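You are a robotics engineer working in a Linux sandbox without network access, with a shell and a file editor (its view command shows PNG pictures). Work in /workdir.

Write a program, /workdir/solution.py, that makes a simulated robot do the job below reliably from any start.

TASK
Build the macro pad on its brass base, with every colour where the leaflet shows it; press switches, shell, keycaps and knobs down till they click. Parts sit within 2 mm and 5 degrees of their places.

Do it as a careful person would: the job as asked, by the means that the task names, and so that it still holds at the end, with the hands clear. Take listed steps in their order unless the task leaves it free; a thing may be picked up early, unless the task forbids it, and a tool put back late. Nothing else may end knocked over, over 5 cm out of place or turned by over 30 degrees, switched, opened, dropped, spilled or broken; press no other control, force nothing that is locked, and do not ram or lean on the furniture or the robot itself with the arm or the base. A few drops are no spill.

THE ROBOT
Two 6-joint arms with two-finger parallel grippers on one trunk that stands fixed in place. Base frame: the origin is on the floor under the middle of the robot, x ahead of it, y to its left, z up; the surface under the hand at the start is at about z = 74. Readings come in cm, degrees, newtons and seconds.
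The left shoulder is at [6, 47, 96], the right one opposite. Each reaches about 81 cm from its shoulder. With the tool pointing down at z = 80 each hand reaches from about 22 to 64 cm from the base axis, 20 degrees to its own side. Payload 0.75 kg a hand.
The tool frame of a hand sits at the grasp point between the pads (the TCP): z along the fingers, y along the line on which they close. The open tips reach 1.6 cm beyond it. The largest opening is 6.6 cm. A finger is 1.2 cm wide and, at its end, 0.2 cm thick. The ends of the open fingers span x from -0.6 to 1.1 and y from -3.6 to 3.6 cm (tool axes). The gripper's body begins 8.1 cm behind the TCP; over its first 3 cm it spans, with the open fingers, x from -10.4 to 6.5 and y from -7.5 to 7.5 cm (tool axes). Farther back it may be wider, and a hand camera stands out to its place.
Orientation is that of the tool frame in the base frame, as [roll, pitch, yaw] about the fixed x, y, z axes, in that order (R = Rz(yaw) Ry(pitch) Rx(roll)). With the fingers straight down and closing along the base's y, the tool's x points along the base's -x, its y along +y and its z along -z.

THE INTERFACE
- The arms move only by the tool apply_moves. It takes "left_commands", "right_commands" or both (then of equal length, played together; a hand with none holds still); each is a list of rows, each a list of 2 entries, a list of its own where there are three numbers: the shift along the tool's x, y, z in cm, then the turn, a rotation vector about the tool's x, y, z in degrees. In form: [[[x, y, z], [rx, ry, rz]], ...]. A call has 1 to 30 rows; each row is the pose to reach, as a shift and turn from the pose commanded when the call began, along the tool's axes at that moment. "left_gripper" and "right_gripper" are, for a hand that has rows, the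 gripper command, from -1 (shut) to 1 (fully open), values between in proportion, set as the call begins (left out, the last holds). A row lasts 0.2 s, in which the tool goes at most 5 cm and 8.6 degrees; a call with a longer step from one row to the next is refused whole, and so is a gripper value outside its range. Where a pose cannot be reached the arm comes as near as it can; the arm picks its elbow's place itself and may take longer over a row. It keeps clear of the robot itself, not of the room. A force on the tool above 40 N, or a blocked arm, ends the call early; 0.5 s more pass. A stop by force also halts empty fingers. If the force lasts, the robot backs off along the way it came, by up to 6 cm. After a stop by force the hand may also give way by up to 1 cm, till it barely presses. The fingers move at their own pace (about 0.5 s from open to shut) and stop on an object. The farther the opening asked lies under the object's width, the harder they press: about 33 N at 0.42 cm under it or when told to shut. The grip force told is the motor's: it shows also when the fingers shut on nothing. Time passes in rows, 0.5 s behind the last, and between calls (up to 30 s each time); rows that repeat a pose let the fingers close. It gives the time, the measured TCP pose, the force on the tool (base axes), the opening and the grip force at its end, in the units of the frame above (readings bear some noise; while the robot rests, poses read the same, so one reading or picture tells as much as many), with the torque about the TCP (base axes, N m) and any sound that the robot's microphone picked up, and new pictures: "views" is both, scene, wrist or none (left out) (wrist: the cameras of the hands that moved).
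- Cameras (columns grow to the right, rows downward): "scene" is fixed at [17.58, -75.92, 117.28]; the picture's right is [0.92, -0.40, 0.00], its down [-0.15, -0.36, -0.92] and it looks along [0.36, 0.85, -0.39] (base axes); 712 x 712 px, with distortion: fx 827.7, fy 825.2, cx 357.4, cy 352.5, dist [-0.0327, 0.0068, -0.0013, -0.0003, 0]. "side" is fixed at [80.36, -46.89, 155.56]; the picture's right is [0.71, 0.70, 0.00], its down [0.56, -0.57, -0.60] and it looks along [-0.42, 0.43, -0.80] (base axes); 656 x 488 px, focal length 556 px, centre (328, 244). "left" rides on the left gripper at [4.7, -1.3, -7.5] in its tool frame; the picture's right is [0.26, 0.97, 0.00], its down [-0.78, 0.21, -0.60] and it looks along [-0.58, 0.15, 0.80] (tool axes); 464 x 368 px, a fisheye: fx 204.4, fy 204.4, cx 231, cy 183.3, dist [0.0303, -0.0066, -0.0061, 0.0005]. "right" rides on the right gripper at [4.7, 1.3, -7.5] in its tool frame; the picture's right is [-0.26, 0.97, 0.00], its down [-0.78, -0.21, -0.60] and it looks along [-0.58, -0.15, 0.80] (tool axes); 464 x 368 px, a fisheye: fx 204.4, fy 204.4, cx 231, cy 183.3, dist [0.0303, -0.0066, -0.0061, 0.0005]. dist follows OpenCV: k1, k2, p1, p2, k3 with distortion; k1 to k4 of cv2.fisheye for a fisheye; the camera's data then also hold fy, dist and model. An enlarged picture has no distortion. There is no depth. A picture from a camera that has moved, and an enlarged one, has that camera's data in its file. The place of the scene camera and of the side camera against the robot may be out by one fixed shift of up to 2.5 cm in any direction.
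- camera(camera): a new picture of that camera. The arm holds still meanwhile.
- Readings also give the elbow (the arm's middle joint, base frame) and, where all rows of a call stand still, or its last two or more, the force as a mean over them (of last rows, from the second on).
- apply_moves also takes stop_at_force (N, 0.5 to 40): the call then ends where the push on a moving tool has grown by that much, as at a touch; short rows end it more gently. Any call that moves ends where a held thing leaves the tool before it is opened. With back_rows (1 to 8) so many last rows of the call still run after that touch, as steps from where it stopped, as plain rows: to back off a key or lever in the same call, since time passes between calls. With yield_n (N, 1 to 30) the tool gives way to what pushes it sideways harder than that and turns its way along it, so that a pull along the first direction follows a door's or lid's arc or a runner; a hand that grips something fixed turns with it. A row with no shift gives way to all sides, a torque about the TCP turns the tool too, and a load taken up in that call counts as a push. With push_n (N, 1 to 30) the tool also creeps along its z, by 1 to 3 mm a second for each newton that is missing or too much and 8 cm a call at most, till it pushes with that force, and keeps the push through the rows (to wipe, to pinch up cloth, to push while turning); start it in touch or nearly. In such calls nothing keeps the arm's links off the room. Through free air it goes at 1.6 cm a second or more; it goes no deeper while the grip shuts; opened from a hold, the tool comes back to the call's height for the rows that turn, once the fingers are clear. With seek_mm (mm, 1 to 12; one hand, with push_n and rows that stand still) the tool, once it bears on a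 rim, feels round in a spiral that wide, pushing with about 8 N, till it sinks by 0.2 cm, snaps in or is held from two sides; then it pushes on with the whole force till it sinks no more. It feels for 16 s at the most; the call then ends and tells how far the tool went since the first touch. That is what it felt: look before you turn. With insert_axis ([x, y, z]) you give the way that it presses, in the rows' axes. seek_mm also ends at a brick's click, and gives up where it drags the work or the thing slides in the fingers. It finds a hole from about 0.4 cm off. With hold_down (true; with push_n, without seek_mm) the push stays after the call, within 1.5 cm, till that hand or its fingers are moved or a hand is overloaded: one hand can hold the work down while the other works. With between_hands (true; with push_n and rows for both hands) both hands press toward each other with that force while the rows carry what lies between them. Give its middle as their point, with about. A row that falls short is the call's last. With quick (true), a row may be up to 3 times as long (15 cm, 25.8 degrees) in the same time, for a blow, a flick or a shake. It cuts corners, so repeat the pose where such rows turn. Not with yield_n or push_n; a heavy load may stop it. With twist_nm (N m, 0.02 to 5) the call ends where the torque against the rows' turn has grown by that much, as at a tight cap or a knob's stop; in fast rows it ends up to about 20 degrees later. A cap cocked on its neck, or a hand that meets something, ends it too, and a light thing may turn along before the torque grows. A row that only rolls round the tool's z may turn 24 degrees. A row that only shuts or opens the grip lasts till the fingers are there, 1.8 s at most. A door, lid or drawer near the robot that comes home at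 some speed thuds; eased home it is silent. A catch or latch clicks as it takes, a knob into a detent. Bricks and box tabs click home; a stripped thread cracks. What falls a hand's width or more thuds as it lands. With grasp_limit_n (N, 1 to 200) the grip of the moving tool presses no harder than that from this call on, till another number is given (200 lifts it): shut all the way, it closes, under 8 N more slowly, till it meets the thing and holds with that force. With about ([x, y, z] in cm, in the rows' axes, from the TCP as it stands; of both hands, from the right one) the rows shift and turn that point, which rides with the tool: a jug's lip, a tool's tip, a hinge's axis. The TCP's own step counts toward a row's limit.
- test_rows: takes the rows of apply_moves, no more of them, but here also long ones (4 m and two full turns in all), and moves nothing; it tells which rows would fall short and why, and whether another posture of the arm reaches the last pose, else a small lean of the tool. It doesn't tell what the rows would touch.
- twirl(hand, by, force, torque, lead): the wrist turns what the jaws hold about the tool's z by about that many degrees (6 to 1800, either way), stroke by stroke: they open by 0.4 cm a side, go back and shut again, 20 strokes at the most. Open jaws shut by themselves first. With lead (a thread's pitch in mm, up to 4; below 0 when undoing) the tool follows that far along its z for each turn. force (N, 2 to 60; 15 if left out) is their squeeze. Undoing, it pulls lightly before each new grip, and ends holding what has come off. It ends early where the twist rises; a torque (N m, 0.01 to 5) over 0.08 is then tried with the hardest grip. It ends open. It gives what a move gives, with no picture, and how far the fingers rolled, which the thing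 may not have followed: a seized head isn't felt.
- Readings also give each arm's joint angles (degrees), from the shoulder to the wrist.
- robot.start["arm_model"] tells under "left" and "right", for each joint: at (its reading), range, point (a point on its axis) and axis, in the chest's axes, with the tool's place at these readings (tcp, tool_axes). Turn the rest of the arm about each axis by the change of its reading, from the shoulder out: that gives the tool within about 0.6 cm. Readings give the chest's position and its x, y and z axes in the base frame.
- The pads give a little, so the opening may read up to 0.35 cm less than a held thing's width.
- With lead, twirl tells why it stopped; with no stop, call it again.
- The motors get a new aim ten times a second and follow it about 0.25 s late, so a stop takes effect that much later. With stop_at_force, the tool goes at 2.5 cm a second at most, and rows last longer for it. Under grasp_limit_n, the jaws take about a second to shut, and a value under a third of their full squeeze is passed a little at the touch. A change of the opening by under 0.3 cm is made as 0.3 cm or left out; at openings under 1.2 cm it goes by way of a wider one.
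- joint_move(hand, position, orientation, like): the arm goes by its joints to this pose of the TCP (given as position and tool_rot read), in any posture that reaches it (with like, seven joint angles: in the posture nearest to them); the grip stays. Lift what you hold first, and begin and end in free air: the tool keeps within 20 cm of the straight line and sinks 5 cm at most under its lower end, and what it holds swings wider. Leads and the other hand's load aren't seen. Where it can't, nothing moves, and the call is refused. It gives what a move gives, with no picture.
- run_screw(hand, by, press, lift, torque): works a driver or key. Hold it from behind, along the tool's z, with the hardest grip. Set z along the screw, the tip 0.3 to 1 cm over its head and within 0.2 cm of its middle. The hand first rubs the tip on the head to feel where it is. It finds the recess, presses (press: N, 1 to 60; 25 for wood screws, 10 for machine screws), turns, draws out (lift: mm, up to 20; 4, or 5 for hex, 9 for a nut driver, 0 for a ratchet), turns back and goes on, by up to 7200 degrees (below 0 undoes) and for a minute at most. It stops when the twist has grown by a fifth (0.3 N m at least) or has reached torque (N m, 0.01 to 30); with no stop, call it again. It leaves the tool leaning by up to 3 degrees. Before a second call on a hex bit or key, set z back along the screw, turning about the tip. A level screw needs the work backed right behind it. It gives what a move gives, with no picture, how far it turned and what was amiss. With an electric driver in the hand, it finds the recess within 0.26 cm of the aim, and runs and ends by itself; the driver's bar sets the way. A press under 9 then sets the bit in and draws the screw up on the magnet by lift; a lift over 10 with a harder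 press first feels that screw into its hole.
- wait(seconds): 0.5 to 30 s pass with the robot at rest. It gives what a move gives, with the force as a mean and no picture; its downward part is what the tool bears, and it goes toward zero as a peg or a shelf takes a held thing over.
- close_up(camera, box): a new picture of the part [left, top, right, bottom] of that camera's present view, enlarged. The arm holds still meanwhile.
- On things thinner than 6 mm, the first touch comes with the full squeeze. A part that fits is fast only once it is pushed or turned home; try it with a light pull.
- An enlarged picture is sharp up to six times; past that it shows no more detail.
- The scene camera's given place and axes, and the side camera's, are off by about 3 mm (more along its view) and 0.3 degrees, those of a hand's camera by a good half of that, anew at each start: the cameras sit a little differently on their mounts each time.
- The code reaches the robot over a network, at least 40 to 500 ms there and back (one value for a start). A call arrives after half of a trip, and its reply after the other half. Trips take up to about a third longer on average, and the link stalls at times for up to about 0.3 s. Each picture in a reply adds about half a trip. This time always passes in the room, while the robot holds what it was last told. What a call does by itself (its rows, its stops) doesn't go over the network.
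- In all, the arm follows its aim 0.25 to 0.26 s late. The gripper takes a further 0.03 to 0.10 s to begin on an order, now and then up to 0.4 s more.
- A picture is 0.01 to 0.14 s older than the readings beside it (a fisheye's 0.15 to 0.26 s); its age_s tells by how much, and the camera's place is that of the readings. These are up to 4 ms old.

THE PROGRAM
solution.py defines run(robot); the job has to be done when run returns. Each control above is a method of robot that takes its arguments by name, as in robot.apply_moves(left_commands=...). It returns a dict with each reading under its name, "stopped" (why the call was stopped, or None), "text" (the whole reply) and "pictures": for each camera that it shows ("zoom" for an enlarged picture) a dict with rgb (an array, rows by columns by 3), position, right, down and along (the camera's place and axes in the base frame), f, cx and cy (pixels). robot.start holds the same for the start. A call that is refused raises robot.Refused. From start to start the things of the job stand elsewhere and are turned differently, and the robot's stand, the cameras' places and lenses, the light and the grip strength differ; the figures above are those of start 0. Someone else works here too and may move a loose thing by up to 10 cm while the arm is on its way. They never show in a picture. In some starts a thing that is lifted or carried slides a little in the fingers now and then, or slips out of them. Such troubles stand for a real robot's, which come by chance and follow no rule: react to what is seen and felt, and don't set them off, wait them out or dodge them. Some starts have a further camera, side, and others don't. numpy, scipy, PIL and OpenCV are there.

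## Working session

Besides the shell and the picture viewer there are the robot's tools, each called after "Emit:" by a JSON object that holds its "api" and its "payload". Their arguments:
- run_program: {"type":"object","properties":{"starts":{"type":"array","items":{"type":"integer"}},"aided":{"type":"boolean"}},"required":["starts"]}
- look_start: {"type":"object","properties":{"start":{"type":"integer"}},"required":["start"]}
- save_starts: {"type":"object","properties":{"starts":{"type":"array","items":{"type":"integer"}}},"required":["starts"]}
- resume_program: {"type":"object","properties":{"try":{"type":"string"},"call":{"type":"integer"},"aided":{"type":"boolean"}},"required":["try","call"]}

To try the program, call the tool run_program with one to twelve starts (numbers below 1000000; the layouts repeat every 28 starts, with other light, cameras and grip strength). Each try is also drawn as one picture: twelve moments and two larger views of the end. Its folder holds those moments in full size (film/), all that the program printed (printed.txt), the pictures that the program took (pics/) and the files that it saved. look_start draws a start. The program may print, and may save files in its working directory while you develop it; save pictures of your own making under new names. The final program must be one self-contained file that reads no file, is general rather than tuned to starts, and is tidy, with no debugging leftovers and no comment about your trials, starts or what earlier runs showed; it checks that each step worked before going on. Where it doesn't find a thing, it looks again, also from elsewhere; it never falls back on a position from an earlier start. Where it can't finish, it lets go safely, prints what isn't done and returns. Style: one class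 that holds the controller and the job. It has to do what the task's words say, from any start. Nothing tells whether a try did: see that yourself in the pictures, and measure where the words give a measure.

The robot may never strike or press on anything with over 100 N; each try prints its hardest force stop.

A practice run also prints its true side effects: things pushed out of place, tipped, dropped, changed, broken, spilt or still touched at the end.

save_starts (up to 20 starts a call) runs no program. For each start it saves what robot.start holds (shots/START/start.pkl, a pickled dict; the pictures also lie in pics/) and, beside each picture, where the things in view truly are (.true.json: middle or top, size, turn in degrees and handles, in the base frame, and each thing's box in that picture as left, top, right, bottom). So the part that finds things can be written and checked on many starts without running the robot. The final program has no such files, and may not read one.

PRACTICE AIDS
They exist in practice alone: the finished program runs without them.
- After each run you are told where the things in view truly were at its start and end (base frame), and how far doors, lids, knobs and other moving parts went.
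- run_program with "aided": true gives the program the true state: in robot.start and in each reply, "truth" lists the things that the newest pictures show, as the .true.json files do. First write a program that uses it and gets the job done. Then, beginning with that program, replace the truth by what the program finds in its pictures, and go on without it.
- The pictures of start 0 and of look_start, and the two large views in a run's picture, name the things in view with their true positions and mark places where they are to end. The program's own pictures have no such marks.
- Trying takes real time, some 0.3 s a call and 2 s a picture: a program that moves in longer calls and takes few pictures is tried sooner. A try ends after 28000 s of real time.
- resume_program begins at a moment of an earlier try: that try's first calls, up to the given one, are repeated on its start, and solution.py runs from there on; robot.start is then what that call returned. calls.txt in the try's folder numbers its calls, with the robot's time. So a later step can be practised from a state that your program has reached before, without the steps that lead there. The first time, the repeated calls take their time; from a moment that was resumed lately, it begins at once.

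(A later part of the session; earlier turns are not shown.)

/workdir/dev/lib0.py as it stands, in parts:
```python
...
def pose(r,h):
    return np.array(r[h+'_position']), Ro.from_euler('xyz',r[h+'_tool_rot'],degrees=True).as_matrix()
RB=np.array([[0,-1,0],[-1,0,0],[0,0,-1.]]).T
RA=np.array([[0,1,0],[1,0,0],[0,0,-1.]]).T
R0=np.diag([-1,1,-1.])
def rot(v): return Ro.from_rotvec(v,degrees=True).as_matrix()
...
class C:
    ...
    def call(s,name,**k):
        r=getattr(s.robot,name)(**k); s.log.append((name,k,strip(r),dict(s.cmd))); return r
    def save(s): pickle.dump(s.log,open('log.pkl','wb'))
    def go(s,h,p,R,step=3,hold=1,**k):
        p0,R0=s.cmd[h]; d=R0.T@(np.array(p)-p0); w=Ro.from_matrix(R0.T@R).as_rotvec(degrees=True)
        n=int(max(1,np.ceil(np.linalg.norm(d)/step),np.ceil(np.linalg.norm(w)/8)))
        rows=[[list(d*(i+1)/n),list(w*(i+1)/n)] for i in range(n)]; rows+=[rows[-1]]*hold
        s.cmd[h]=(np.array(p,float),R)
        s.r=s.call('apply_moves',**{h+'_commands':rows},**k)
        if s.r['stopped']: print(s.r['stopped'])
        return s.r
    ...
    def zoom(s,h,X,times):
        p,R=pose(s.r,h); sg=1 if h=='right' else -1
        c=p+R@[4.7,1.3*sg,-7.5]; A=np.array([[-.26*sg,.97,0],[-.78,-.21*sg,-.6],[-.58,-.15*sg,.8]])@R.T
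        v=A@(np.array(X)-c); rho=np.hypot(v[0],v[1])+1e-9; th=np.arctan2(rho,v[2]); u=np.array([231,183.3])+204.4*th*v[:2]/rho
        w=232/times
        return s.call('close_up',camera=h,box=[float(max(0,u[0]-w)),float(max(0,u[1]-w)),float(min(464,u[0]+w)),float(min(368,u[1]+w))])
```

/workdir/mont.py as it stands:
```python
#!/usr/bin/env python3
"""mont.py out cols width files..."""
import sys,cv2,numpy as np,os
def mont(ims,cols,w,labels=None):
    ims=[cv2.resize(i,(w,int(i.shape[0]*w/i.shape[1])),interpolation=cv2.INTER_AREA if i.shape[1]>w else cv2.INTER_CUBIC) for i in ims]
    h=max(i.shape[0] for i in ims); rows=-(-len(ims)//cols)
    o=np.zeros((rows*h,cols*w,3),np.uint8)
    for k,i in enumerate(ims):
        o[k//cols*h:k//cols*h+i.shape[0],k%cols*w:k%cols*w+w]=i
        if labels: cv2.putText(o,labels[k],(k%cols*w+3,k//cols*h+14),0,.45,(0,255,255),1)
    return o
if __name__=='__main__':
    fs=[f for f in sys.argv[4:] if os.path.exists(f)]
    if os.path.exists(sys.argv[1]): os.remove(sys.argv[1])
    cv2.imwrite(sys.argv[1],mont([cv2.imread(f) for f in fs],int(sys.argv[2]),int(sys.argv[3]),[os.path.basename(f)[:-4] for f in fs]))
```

View /workdir/tmp/a.png

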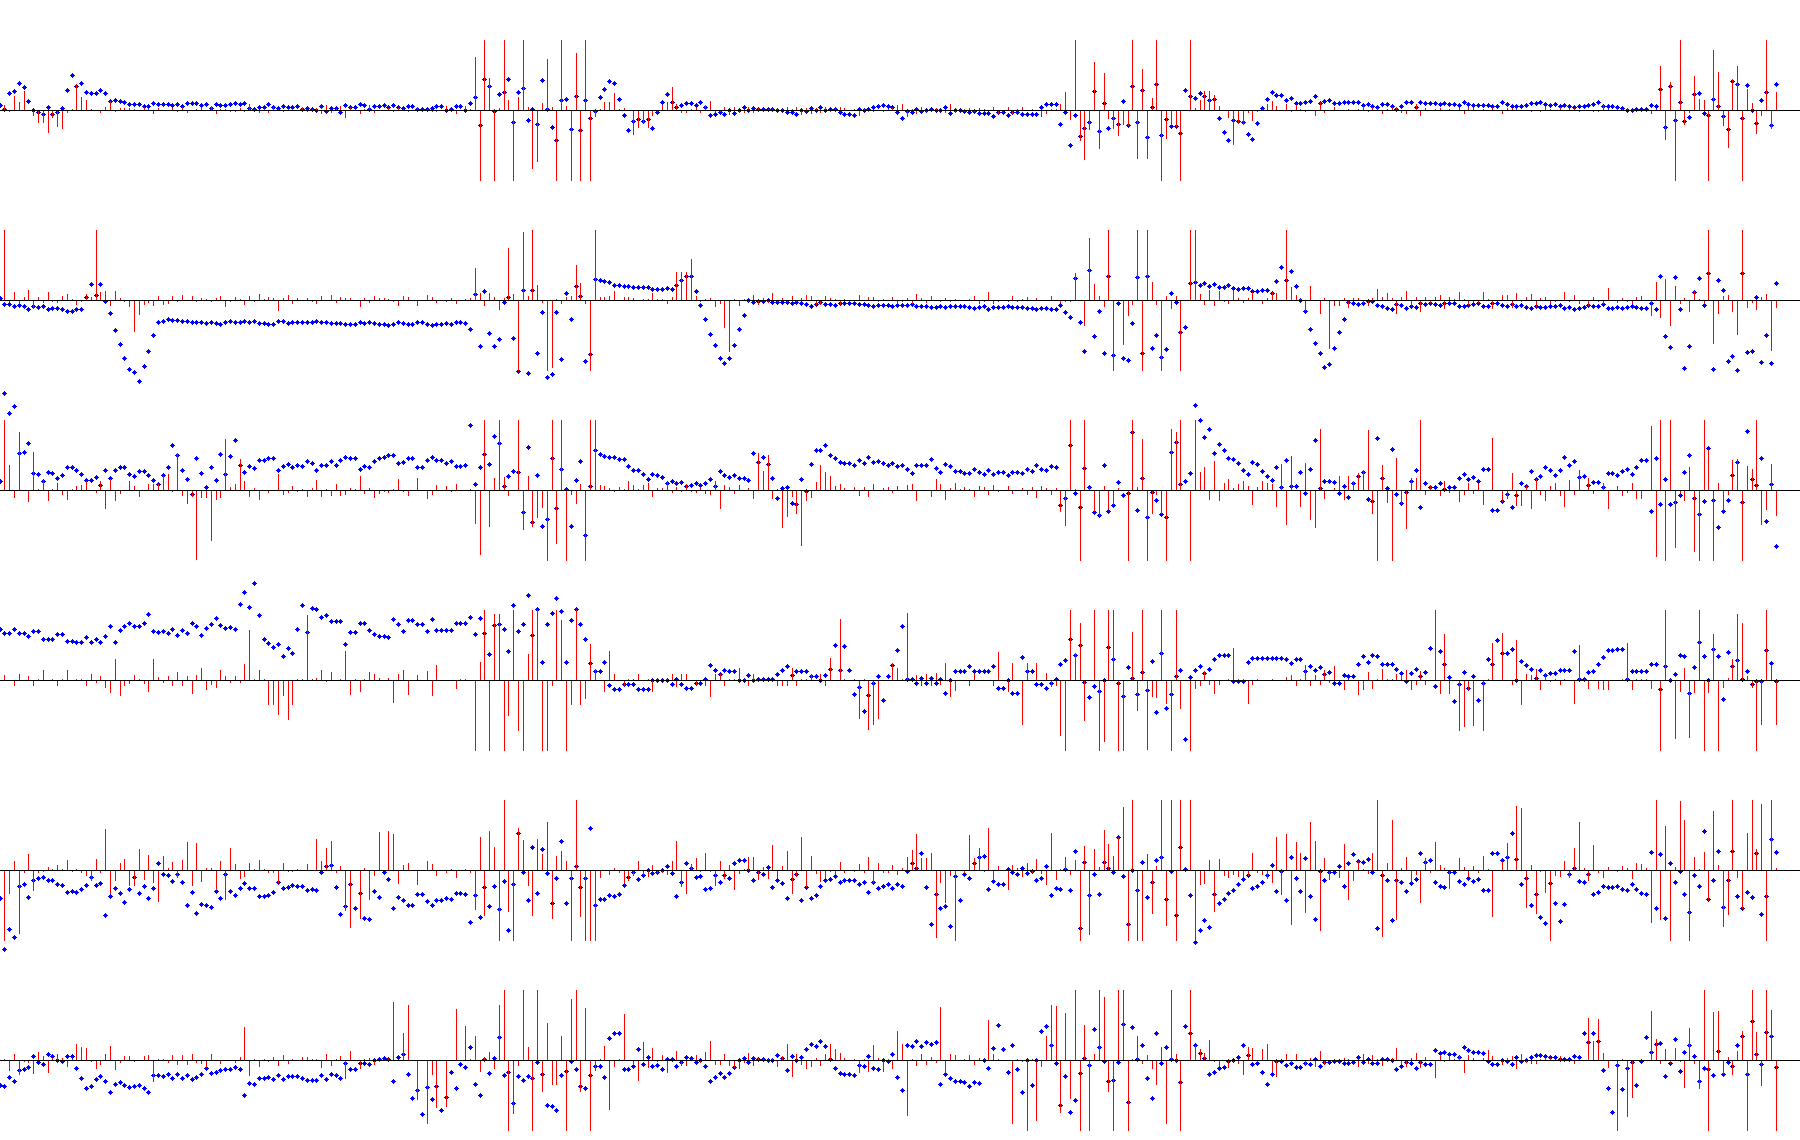

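```bash
cd /workdir; python3 - <<'E'
import numpy as np
np.set_printoptions(precision=2,suppress=True,linewidth=200,floatmode='fixed',sign=' ')
d=np.load('tmp/fr_right.npy')
for i in list(range(1,52))+list(range(98,112)):
    print(i,'dc',(d[i,12:18]-d[i-1,12:18])[[0,1,2,4]],'dq',(d[i,6:12]-d[i-1,6:12])[[0,1,2,4]],'e',(d[i,12:18]-d[i,6:12])[[0,1,2,4]],'tau',d[i,18:][[0,1,2,4]])
E
```

```text
1 dc [ 0.00  4.54  3.89 -8.43] dq [ 0.04  4.70  2.79 -7.79] e [ 0.00 -0.13  1.21 -0.99] tau [ 0.19 -0.54 -0.45 -0.08]
2 dc [ 0.15  0.00  0.00 -0.00] dq [-0.01 -0.01  0.25 -0.24] e [ 0.16 -0.12  0.96 -0.75] tau [-0.12 -0.65 -0.36  0.01]
3 dc [ 0.15 -0.00  0.00  0.00] dq [ 0.13  0.08 -0.08  0.09] e [ 0.18 -0.20  1.04 -0.84] tau [-0.11 -0.34 -0.15  0.03]
4 dc [ 0.15  0.00  0.00 -0.00] dq [ 0.07 -0.03  0.58 -0.64] e [ 0.26 -0.17  0.46 -0.20] tau [-0.01 -0.94 -0.89 -0.27]
5 dc [ 0.15  0.00 -0.00  0.00] dq [ 0.18  0.02 -0.00 -0.02] e [ 0.23 -0.19  0.46 -0.18] tau [ 0.03 -1.09 -1.11 -0.40]
6 dc [-0.15 -0.00  0.00 -0.00] dq [-0.01  0.09 -0.11  0.16] e [ 0.09 -0.28  0.58 -0.34] tau [-0.33 -0.20 -0.32 -0.15]
7 dc [-0.15  0.00 -0.00  0.00] dq [-0.06 -0.09  0.38 -0.20] e [-0.00 -0.20  0.20 -0.14] tau [-0.19  0.03 -0.15 -0.12]
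8 dc [-0.15  0.00 -0.00  0.00] dq [-0.13  0.02  0.00 -0.02] e [-0.03 -0.22  0.20 -0.11] tau [ 0.34 -0.42 -0.43 -0.16]
9 dc [-0.15 -0.00 -0.00  0.00] dq [-0.13 -0.03  0.09 -0.01] e [-0.05 -0.19  0.10 -0.10] tau [ 0.35 -0.22  0.11  0.15]
10 dc [-0.15 -0.00  0.00 -0.00] dq [-0.23  0.08 -0.11  0.03] e [ 0.03 -0.27  0.21 -0.13] tau [ 0.39 -0.44 -0.36 -0.15]
11 dc [-0.15 -0.00  0.00 -0.00] dq [-0.08 -0.01  0.00  0.01] e [-0.04 -0.26  0.21 -0.14] tau [ 0.03 -0.72 -0.27  0.04]
12 dc [-0.15  0.00 -0.00  0.00] dq [-0.17 -0.02  0.07  0.04] e [-0.02 -0.23  0.14 -0.18] tau [ 0.44  0.33  0.85  0.49]
13 dc [-0.15 -0.00  0.00  0.00] dq [-0.19  0.03 -0.04  0.01] e [ 0.01 -0.27  0.18 -0.19] tau [ 0.35 -0.48  0.19  0.30]
14 dc [ 0.15  0.00 -0.00  0.00] dq [-0.03  0.05 -0.10  0.10] e [ 0.19 -0.32  0.28 -0.29] tau [-0.09 -0.04  0.19  0.17]
15 dc [ 0.15 -0.00  0.00 -0.00] dq [ 0.00  0.01  0.00 -0.01] e [ 0.34 -0.33  0.28 -0.27] tau [ 0.01 -0.26 -0.09  0.02]
16 dc [ 0.15  0.00 -0.00  0.00] dq [ 0.25 -0.04  0.04  0.00] e [ 0.24 -0.28  0.24 -0.28] tau [ 0.08  0.37  0.86  0.48]
17 dc [ 0.15  0.00 -0.00  0.00] dq [ 0.12 -0.01  0.04 -0.03] e [ 0.27 -0.27  0.20 -0.25] tau [-0.58 -0.25 -0.28 -0.13]
18 dc [-0.00  0.40  0.00 -0.00] dq [ 0.10  0.06  0.08 -0.05] e [ 0.17  0.07  0.11 -0.20] tau [ 0.10  0.24  1.00  0.65]
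19 dc [-0.00  0.40  0.00  0.00] dq [ 0.00  0.03 -0.01 -0.10] e [ 0.17  0.45  0.12 -0.09] tau [-0.28 -0.34 -0.21  0.06]
20 dc [ 0.00  0.40 -0.00  0.00] dq [-0.00  0.73 -0.03  0.11] e [ 0.17  0.12  0.15 -0.20] tau [ 0.13 -0.25  0.70  0.65]
21 dc [-0.00  0.40  0.00 -0.00] dq [-0.03  0.08  0.09 -0.03] e [ 0.20  0.44  0.06 -0.17] tau [ 0.39 -0.14  0.05  0.14]
22 dc [ 0.00 -0.40 -0.00  0.00] dq [ 0.03  0.09 -0.18  0.40] e [ 0.17 -0.05  0.24 -0.57] tau [-0.37  0.74  1.48  0.81]
23 dc [ 0.00 -0.40  0.00 -0.00] dq [ 0.08 -0.06  0.11 -0.24] e [ 0.09 -0.39  0.14 -0.34] tau [-0.27  0.08  0.36  0.25]
24 dc [-0.00 -0.40 -0.00  0.00] dq [-0.01  0.08 -0.10 -0.10] e [ 0.10 -0.87  0.24 -0.23] tau [ 0.35 -0.15 -0.35 -0.16]
25 dc [ 0.00 -0.40  0.00 -0.00] dq [ 0.01  0.01 -0.04  0.06] e [ 0.08 -1.28  0.28 -0.30] tau [ 0.21  0.62  0.49  0.09]
26 dc [-0.00 -0.40  0.00 -0.00] dq [ 0.01 -0.02 -0.00  0.11] e [ 0.07 -1.66  0.28 -0.40] tau [-0.37  0.18 -0.09 -0.07]
27 dc [ 0.00 -0.40 -0.00  0.00] dq [ 0.01 -0.07  0.09 -0.16] e [ 0.06 -2.00  0.20 -0.25] tau [-0.28 -0.00 -0.68 -0.46]
28 dc [-0.00 -0.40  0.00 -0.00] dq [ 0.00 -0.32  0.03 -0.16] e [ 0.05 -2.08  0.16 -0.09] tau [-0.19  0.68 -0.71 -0.80]
29 dc [ 0.00 -0.40  0.00  0.00] dq [-0.00 -0.15 -0.06  0.21] e [ 0.05 -2.33  0.23 -0.30] tau [-0.16  0.92 -0.13 -0.55]
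30 dc [ 0.00  0.40  0.00 -0.00] dq [ 0.02 -0.04 -0.00 -0.09] e [ 0.04 -1.89  0.23 -0.20] tau [ 0.29  0.61 -0.50 -0.61]
31 dc [-0.00  0.40 -0.00  0.00] dq [ 0.00 -0.03  0.05  0.15] e [ 0.03 -1.46  0.18 -0.35] tau [ 0.05  1.06  0.91  0.22]
32 dc [ 0.00  0.40  0.00 -0.00] dq [-0.03 -0.05  0.06 -0.12] e [ 0.06 -1.01  0.12 -0.23] tau [-0.03  0.28  0.52  0.26]
33 dc [ 0.00  0.40 -0.00  0.00] dq [ 0.01  0.04  0.05 -0.31] e [ 0.05 -0.65  0.07  0.09] tau [ 0.07 -0.44 -0.89 -0.48]
34 dc [ 0.00 -0.00  0.25  0.00] dq [-0.00 -0.05  0.13  0.14] e [ 0.05 -0.60  0.19 -0.05] tau [ 0.01  0.46  0.27 -0.04]
35 dc [ 0.00  0.00  0.25  0.00] dq [-0.01 -0.04  0.15  0.02] e [ 0.06 -0.57  0.28 -0.07] tau [ 0.15  0.25 -0.30 -0.31]
36 dc [ 0.00 -0.00  0.25 -0.00] dq [ 0.02  0.03 -0.02  0.07] e [ 0.04 -0.60  0.55 -0.14] tau [ 0.06 -0.02 -0.16 -0.19]
37 dc [ 0.00  0.00  0.25  0.00] dq [-0.02 -0.01  0.37 -0.08] e [ 0.06 -0.59  0.44 -0.06] tau [-0.19 -0.09 -0.35 -0.16]
38 dc [-0.00 -0.00 -0.25 -0.00] dq [ 0.02  0.04 -0.05  0.10] e [ 0.04 -0.63  0.24 -0.16] tau [ 0.21  0.06  0.44  0.26]
39 dc [ 0.00  0.00 -0.25  0.00] dq [-0.02 -0.00 -0.14  0.28] e [ 0.06 -0.62  0.13 -0.44] tau [ 0.17  0.59  1.31  0.71]
40 dc [ 0.00  0.00 -0.25  0.00] dq [-0.00  0.03 -0.07 -0.16] e [ 0.06 -0.66 -0.06 -0.28] tau [ 0.49  0.50  0.83  0.46]
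41 dc [ 0.00  0.00 -0.25 -0.00] dq [ 0.00 -0.02 -0.69  0.26] e [ 0.06 -0.64  0.39 -0.55] tau [ 0.11  0.63  1.27  0.69]
42 dc [ 0.00 -0.00 -0.25 -0.00] dq [ 0.01  0.01 -0.07 -0.11] e [ 0.05 -0.65  0.21 -0.44] tau [-0.22  0.52  0.64  0.34]
43 dc [-0.00 -0.00 -0.25  0.00] dq [-0.01  0.00 -0.07  0.01] e [ 0.06 -0.66  0.03 -0.45] tau [-0.20  0.12  0.67  0.51]
44 dc [ 0.00  0.00 -0.25 -0.00] dq [ 0.04 -0.01 -0.50  0.02] e [ 0.02 -0.65  0.28 -0.47] tau [-0.23  0.82  1.26  0.61]
45 dc [ 0.00 -0.00 -0.25 -0.00] dq [-0.04  0.02 -0.09 -0.20] e [ 0.06 -0.66  0.12 -0.27] tau [-0.27  0.33  0.27  0.14]
46 dc [-0.00  0.00  0.25  0.00] dq [ 0.01  0.04 -0.07  0.09] e [ 0.05 -0.70  0.45 -0.35] tau [-0.15 -0.31 -0.26 -0.07]
47 dc [-0.00 -0.00  0.25 -0.00] dq [ 0.01 -0.07  0.50 -0.30] e [ 0.04 -0.63  0.19 -0.06] tau [ 0.33 -0.81 -1.07 -0.45]
48 dc [ 0.00  0.00  0.25  0.00] dq [-0.01 -0.01  0.02  0.21] e [ 0.05 -0.62  0.42 -0.27] tau [ 0.03  0.23  0.24  0.06]
49 dc [ 0.00  0.00  0.25 -0.00] dq [-0.01  0.02  0.06  0.05] e [ 0.07 -0.65  0.61 -0.32] tau [ 0.27 -0.60 -1.01 -0.51]
50 dc [-0.00 -0.00  0.00 -0.00] dq [ 0.01  0.01  0.31 -0.09] e [ 0.05 -0.65  0.31 -0.23] tau [ 0.24 -0.52 -0.93 -0.46]
51 dc [-0.00  0.00  0.00 -0.00] dq [-0.01 -0.04  0.08 -0.07] e [ 0.06 -0.61  0.22 -0.16] tau [ 0.15  0.18  0.01 -0.05]
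98 dc [ 0.06 -0.16  0.51 -0.37] dq [ 0.00  0.02  0.01 -0.03] e [ 0.06 -0.84  0.81 -0.65] tau [ 0.13 -0.26 -0.80 -0.47]
99 dc [ 0.59  1.30 -1.08 -0.06] dq [ 0.53  0.31 -0.33 -0.39] e [ 0.13  0.15  0.07 -0.32] tau [-0.12  0.24  1.17  0.78]
100 dc [-1.81 -1.40 -0.43  0.06] dq [-1.53  0.06 -0.65  0.33] e [-0.16 -1.31  0.28 -0.59] tau [ 0.02  0.37  0.83  0.47]
101 dc [ 1.37  1.51  0.89 -0.08] dq [ 0.91 -0.06  0.73 -0.46] e [ 0.30  0.26  0.44 -0.22] tau [-0.37 -0.31 -0.21 -0.01]
102 dc [ 0.25 -1.14 -0.49  0.15] dq [ 0.32  0.06 -0.37  0.38] e [ 0.23 -0.94  0.31 -0.46] tau [ 0.13  0.21  0.59  0.32]
103 dc [-0.96 -0.36  0.47  0.47] dq [-0.71  0.03  0.12  0.22] e [-0.01 -1.33  0.66 -0.21] tau [-0.04  0.22 -0.04 -0.17]
104 dc [ 0.18  0.10  0.75 -1.03] dq [ 0.01 -0.10  0.84 -0.74] e [ 0.15 -1.14  0.58 -0.50] tau [ 0.25 -0.90 -1.51 -0.76]
105 dc [ 1.00  1.09 -0.42  1.90] dq [ 0.98  0.01  0.12  1.55] e [ 0.17 -0.06  0.05 -0.14] tau [-0.00  0.13  0.72  0.47]
106 dc [ 0.23  0.64  0.07 -1.02] dq [ 0.10  0.52 -0.05 -0.41] e [ 0.30  0.06  0.17 -0.75] tau [-0.15  0.37  1.53  1.12]
107 dc [-1.54 -1.10  0.06 -0.83] dq [-1.12  0.06 -0.00 -1.40] e [-0.12 -1.10  0.23 -0.18] tau [ 0.23 -0.36 -0.86 -0.49]
108 dc [ 0.43 -1.88  1.05  1.06] dq [ 0.13 -0.94  1.07  0.41] e [ 0.18 -2.04  0.21  0.46] tau [ 0.27 -0.36 -1.72 -1.26]
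109 dc [ 1.01  2.99 -0.88 -0.19] dq [ 0.97  0.68 -0.39  0.30] e [ 0.22  0.27 -0.28 -0.03] tau [ 0.04 -0.34  0.86  0.82]
110 dc [-0.29 -2.33  0.95 -0.50] dq [ 0.03  0.04  0.14 -0.15] e [-0.10 -2.09  0.53 -0.38] tau [ 0.44  0.16 -1.12 -0.92]
111 dc [-0.48  3.14 -1.31  0.20] dq [-0.59  0.79 -0.37 -0.46] e [ 0.01  0.26 -0.41  0.28] tau [-0.05  0.38  1.27  0.80]
```

```bash
cd /workdir; cat dev/lib0.py > solution.py; cat >> solution.py <<'E'
def run(robot):
    c=C(robot)
    np.set_printoptions(precision=2,suppress=True,linewidth=200,floatmode='fixed',sign=' ')
    def show(tag):
        p,R=pose(c.r,h); print(tag,p-c.cmd[h][0],Ro.from_matrix(R@c.cmd[h][1].T).as_rotvec(degrees=True),c.r[h+'_ft_force'])
    try:
        c.go('left',[35,35,98],RA)
        h='right'; P=np.array([33,-3,80.])
        c.go(h,P+[0,0,6],RB); c.go(h,P,RB); show('arrive')
        for i in range(3): c.r=c.call('wait',seconds=1); show('wait')
        for i in range(6): c.go(h,P,RB,hold=0); show('null0')
        for i in range(4): c.go(h,P,RB,hold=8); show('null8')
        for i in range(8): P=P+[0,0,-.05]; c.go(h,P,RB,hold=0); show('z-.05')
        for i in range(8): P=P+[0,0,-.2]; c.go(h,P,RB,hold=1); show('z-.2')
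        for i in range(8): P=P+[0.03,0,0]; c.go(h,P,RB,hold=1); show('x.03')
        for i in range(6):
            c.go(h,P+[0,0,3],RB,hold=0); c.go(h,P,RB,step=.5,hold=1); show('again')
        for i in range(6):
            c.go(h,P+[0,0,3],RB,hold=0); c.go(h,P,RB,step=.15,hold=2); show('slow')
    finally: c.save()
E
```

```text
(no output)
```

Emit:
{"api": "run_program", "payload": {"starts": [3]}}

```text
start 3: the program ran to its end; ended at 110 s after 64 calls; force stops 0; side effects: none; picture: runs/008_start3/film.png
truly, at the start (base frame, cm): green pad board middle [55.0, 26.5, 76.4], turned -90.0 degrees; silver pad plate middle [63.1, 26.5, 75.4], turned -90.0 degrees; cream pad shell middle [46.9, 26.5, 76.0], turned -90.0 degrees; teal pad switch middle [55.3, -32.2, 75.8], turned -94.0 degrees; orange pad switch middle [56.1, -19.6, 75.8], turned -94.0 degrees; purple pad switch middle [55.0, -36.4, 75.8], turned -94.0 degrees; pink pad switch middle [55.8, -23.8, 75.8], turned -94.0 degrees; white pad switch middle [55.5, -28.0, 75.8], turned -94.0 degrees; red pad keycap middle [50.9, -23.3, 75.0], turned -94.0 degrees; yellow pad keycap middle [49.9, -36.4, 75.0], turned -94.0 degrees; green pad keycap middle [50.6, -27.7, 75.0], turned -94.0 degrees; blue pad keycap middle [51.2, -18.9, 75.0], turned -94.0 degrees; grey pad keycap middle [50.3, -32.1, 75.0], turned -94.0 degrees; gold pad knob middle [45.3, -30.8, 75.1], turned -94.0 degrees; silver pad knob middle [45.8, -23.8, 75.1], turned -94.0 degrees; black key parts tray middle [50.6, -27.7, 74.7], turned -94.0 degrees
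truly, at the end (base frame, cm): green pad board middle [55.0, 26.5, 76.4], turned -90.0 degrees; silver pad plate middle [63.1, 26.5, 75.4], turned -90.0 degrees; cream pad shell middle [46.9, 26.5, 76.0], turned -90.0 degrees; teal pad switch middle [55.3, -32.2, 75.8], turned -94.0 degrees; orange pad switch middle [56.1, -19.6, 75.8], turned -94.0 degrees; purple pad switch middle [55.0, -36.4, 75.8], turned -94.0 degrees; pink pad switch middle [55.8, -23.8, 75.8], turned -94.0 degrees; white pad switch middle [55.5, -28.0, 75.8], turned -94.0 degrees; red pad keycap middle [50.9, -23.3, 75.0], turned -94.0 degrees; yellow pad keycap middle [49.9, -36.4, 75.0], turned -94.0 degrees; green pad keycap middle [50.6, -27.7, 75.0], turned -94.0 degrees; blue pad keycap middle [51.2, -18.9, 75.0], turned -94.0 degrees; grey pad keycap middle [50.3, -32.1, 75.0], turned -94.0 degrees; gold pad knob middle [45.3, -30.8, 75.1], turned -94.0 degrees; silver pad knob middle [45.8, -23.8, 75.1], turned -94.0 degrees; brass pad base middle [49.0, 0.0, 75.1], turned -90.0 degrees
.6]
null8 [ 0.39 -0.03  0.27] [-0.30 -0.40 -0.20] [-0.3, -0.5, 1.7]
null8 [ 0.39 -0.04  0.23] [-0.30 -0.40 -0.20] [-0.8, -1.2, 0.7]
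null8 [ 0.37 -0.03  0.21] [-0.30 -0.40 -0.20] [-0.9, -0.2, 0.8]
null8 [ 0.37 -0.04  0.17] [-0.40 -0.40 -0.20] [0.5, -0.4, 0.7]
z-.05 [ 0.37 -0.04  0.22] [-0.40 -0.40 -0.20] [-1.3, -1.8, 0.8]
z-.05 [ 0.37 -0.03  0.26] [-0.40 -0.40 -0.20] [-0.8, -1.7, 0.1]
z-.05 [ 0.40 -0.02  0.25] [-0.30 -0.40 -0.20] [1.1, 0.7, 2.0]
z-.05 [ 0.40 -0.01  0.27] [-0.20 -0.50 -0.20] [1.5, -0.2, 0.4]
z-.05 [ 0.39 -0.02  0.30] [-0.30 -0.40 -0.20] [0.4, 0.4, 0.9]
z-.05 [ 0.34  0.02  0.36] [-0.20 -0.50 -0.10] [0.1, 1.4, 0.8]
z-.05 [ 0.32  0.01  0.38] [-0.20 -0.50 -0.10] [0.9, 1.1, 0.9]
z-.05 [ 0.28  0.01  0.31] [-0.20 -0.50 -0.10] [0.7, 1.0, 0.4]
z-.2 [ 0.26 -0.03  0.43] [-0.30 -0.50 -0.10] [-0.7, -1.3, 1.8]
z-.2 [ 0.29  0.00  0.50] [-0.20 -0.50  0.00] [0.3, -0.6, 0.9]
z-.2 [ 0.29  0.04  0.47] [-0.10 -0.50  0.00] [1.5, 0.2, 1.3]
z-.2 [ 0.31  0.08  0.46] [ 0.00 -0.60  0.00] [0.5, 1.2, 1.3]
z-.2 [ 0.29  0.04  0.47] [-0.10 -0.60  0.00] [-1.3, -0.1, 1.2]
z-.2 [ 0.31  0.04  0.46] [-0.10 -0.60  0.00] [1.0, -0.5, 1.4]
z-.2 [ 0.30  0.05  0.52] [ 0.00 -0.60  0.00] [0.8, 0.4, 2.2]
z-.2 [ 0.30  0.06  0.44] [ 0.00 -0.60  0.00] [0.4, 0.8, 1.0]
x.03 [ 0.25  0.04  0.40] [-0.10 -0.60  0.00] [1.1, -0.3, 0.5]
x.03 [ 0.18 -0.01  0.29] [-0.20 -0.50  0.00] [-0.9, -1.7, 0.9]
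x.03 [ 0.15 -0.01  0.27] [-0.20 -0.50  0.00] [-1.3, -1.1, 0.8]
x.03 [ 0.11 -0.01  0.26] [-0.20 -0.50  0.00] [-1.1, -1.9, 1.7]
x.03 [ 0.09 -0.04  0.13] [-0.40 -0.40  0.00] [-1.9, -2.3, 1.5]
x.03 [ 0.06 -0.04  0.12] [-0.40 -0.40  0.00] [-1.8, -2.3, 1.0]
x.03 [ 0.04 -0.04  0.12] [-0.40 -0.40  0.00] [-1.0, -2.4, 0.6]
x.03 [ 0.03 -0.02  0.11] [-0.40 -0.40  0.00] [-2.6, -4.1, 0.7]
again [ 0.18 -0.04  0.30] [-0.40 -0.40 -0.10] [-0.9, -1.8, 0.5]
again [ 0.35  0.13  0.54] [-0.10 -0.60  0.00] [0.0, 1.0, 1.8]
again [ 0.26  0.09  0.51] [ 0.00 -0.60  0.00] [0.7, 1.0, 1.4]
again [ 0.30  0.10  0.46] [ 0.00 -0.60  0.00] [0.7, 1.1, 1.5]
again [ 0.27  0.09  0.47] [ 0.00 -0.60  0.00] [0.9, 1.2, 1.3]
again [ 0.26  0.08  0.42] [-0.10 -0.60  0.00] [0.7, -0.3, 1.5]
slow [ 0.26  0.03  0.44] [-0.20 -0.50  0.00] [0.7, 0.6, 1.2]
slow [ 0.28  0.10  0.46] [-0.10 -0.60  0.00] [0.3, 0.0, 0.6]
slow [ 0.28  0.10  0.51] [-0.10 -0.60  0.00] [-0.2, 0.8, 1.3]
slow [ 0.28  0.12  0.57] [-0.10 -0.60  0.00] [0.3, 0.8, 0.8]
slow [ 0.28  0.10  0.51] [-0.10 -0.60  0.00] [0.3, -0.6, 0.3]
slow [ 0.23  0.09  0.38] [-0.20 -0.50  0.00] [0.8, 0.4, 2.3]
```

```bash
cd /workdir; cat runs/008*/printed.txt | head -12
```

```text
arrive [ 0.46  0.14  0.59] [ 0.10 -0.60 -0.20] [0.8, 1.3, 0.7]
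wait [ 0.43  0.12  0.55] [-0.00 -0.50 -0.20] [-0.1, 0.0, 0.8]
wait [ 0.44  0.07  0.45] [-0.10 -0.50 -0.20] [-0.1, 1.0, 0.9]
wait [ 0.43  0.05  0.41] [-0.10 -0.50 -0.20] [0.0, 0.2, 1.7]
null0 [ 0.42  0.08  0.44] [-0.10 -0.50 -0.20] [0.3, -0.1, 0.9]
null0 [ 0.42  0.07  0.41] [-0.20 -0.50 -0.20] [-0.8, 0.3, 0.7]
null0 [ 0.41  0.06  0.39] [-0.20 -0.50 -0.20] [0.0, 0.3, 1.1]
null0 [ 0.39  0.03  0.36] [-0.20 -0.40 -0.20] [-0.1, -0.4, 1.2]
null0 [ 0.38  0.02  0.35] [-0.20 -0.40 -0.20] [0.3, -0.6, 0.1]
null0 [ 0.38  0.01  0.33] [-0.20 -0.40 -0.20] [-0.3, -0.6, 0.6]
null8 [ 0.39 -0.03  0.27] [-0.30 -0.40 -0.20] [-0.3, -0.5, 1.7]
null8 [ 0.39 -0.04  0.23] [-0.30 -0.40 -0.20] [-0.8, -1.2, 0.7]
```

```bash
cd /workdir
cat dev/lib0.py > solution.py; cat >> solution.py <<'E'
def run(robot):
    c=C(robot)
    def at(h,X,R,d):
        sg=1 if h=='right' else -1
        cam=np.array(X)-R@np.array([-.58,-.15*sg,.8])*d-R@np.array([-.78,-.21*sg,-.6])*(-.12*d)
        p=cam-R@[4.7,1.3*sg,-7.5]
        print(h,np.round(p,1))
        c.go(h,np.r_[p[:2],max(p[2],c.cmd[h][0][2])+2],R,hold=0); c.go(h,p,R,hold=2)
    try:
        for R in (R0,RA,rot([0,0,-60])@R0,rot([0,-25,0])@R0):
            at('left',[46.9,31.5,76.8],R,19); c.zoom('left',[46.9,31.5,76.8],1.8)
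            at('left',[55,31.5,75.4],R,19); c.zoom('left',[55,31.5,75.4],1.8)
            c.zoom('left',[55,26,76],5);c.zoom('left',[55,37,75.4],5)
            if R is not RA:
                at('left',[63.1,31.5,75.4],R,19)
            c.zoom('left',[63.1,31.5,75.4],1.8)
        for R in (rot([0,-25,0])@R0,R0,RA,rot([-25,0,0])@RA):
            at('left',[49,5,75],R,19); c.zoom('left',[49,5,75],1.8)
            c.zoom('left',[48,13,75],5);c.zoom('left',[48,-3,75],5)
        c.go('left',[35,30,95],RA)
        for R in (R0,RB,rot([0,-30,0])@R0,rot([25,0,0])@RB):
            at('right',[51.5,-21.5,75],R,26); c.zoom('right',[51.5,-21.5,75],1.5)
            at('right',[51.5,-25.9,75],R,14); c.zoom('right',[51.5,-25.9,75],6); c.zoom('right',[46.5,-25,75],6); c.zoom('right',[56.5,-25.7,76],6)
    finally: c.save()
E
```

```text
(no output)
```

Emit:
{"api": "run_program", "payload": {"starts": [20]}}

```text
start 20: the program ran to its end; ended at 93 s after 95 calls; force stops 0; side effects: none; picture: runs/009_start20/film.png
truly, at the start (base frame, cm): green pad board middle [55.0, 31.5, 76.4], turned -90.0 degrees; silver pad plate middle [63.1, 31.5, 75.4], turned -90.0 degrees; cream pad shell middle [45.8, 27.3, 76.2], turned -69.0 degrees; teal pad switch middle [56.5, -25.7, 75.8], turned -90.0 degrees; orange pad switch middle [56.5, -13.1, 75.8], turned -90.0 degrees; purple pad switch middle [56.5, -29.9, 75.8], turned -90.0 degrees; pink pad switch middle [56.5, -17.3, 75.8], turned -90.0 degrees; white pad switch middle [56.5, -21.5, 75.8], turned -90.0 degrees; red pad keycap middle [51.5, -17.1, 75.0], turned -90.0 degrees; yellow pad keycap middle [51.5, -30.3, 75.0], turned -90.0 degrees; green pad keycap middle [51.5, -21.5, 75.0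], turned -90.0 degrees; blue pad keycap middle [51.5, -12.7, 75.0], turned -90.0 degrees; grey pad keycap middle [51.5, -25.9, 75.0], turned -90.0 degrees; gold pad knob middle [46.5, -25.0, 75.1], turned -90.0 degrees; silver pad knob middle [46.5, -18.0, 75.1], turned -90.0 degrees; black key parts tray middle [51.5, -21.5, 74.7], turned -90.0 degrees
truly, at the end (base frame, cm): green pad board middle [55.0, 31.5, 76.4], turned -90.0 degrees; silver pad plate middle [63.1, 31.5, 75.4], turned -90.0 degrees; cream pad shell middle [45.8, 27.3, 76.2], turned -69.0 degrees; teal pad switch middle [56.5, -25.7, 75.8], turned -90.0 degrees; orange pad switch middle [56.5, -13.1, 75.8], turned -90.0 degrees; purple pad switch middle [56.5, -29.9, 75.8], turned -90.0 degrees; pink pad switch middle [56.5, -17.3, 75.8], turned -90.0 degrees; white pad switch middle [56.5, -21.5, 75.8], turned -90.0 degrees; red pad keycap middle [51.5, -17.1, 75.0], turned -90.0 degrees; yellow pad keycap middle [51.5, -30.3, 75.0], turned -90.0 degrees; green pad keycap middle [51.5, -21.5, 75.0], turned -90.0 degrees; blue pad keycap middle [51.5, -12.7, 75.0], turned -90.0 degrees; grey pad keycap middle [51.5, -25.9, 75.0], turned -90.0 degrees; gold pad knob middle [46.5, -25.0, 75.1], turned -90.0 degrees; silver pad knob middle [46.5, -18.0, 75.1], turned -90.0 degrees; black key parts tray middle [51.5, -21.5, 74.7], turned -90.0 degrees
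left [42.4 30.4 85.9]
left [50.5 30.4 84.5]
left [58.6 30.4 84.5]
left [45.8 36.  85.9]
left [53.9 36.  84.5]
left [43.7 34.9 85.9]
left [51.8 34.9 84.5]
left [59.9 34.9 84.5]
left [39.  30.4 83.1]
left [47.1 30.4 81.7]
left [55.2 30.4 81.7]
left [41.1  3.9 81.3]
left [44.5  3.9 84.1]
left [47.9  9.5 84.1]
left [47.9 12.9 81.3]
right [ 43.6 -19.6  90.2]
right [ 49.4 -25.5  79.7]
right [ 49.6 -29.4  90.2]
right [ 51.1 -28.   79.7]
right [ 37.  -19.6  84.2]
right [ 47.3 -25.5  78. ]
right [ 49.6 -35.1  85.4]
right [ 51.1 -29.8  78.4]
```

```bash
cd /workdir; ./mont.py tmp/a.png 8 250 runs/009_start20/pics/*zoom.png
```

```text
(no output)
```

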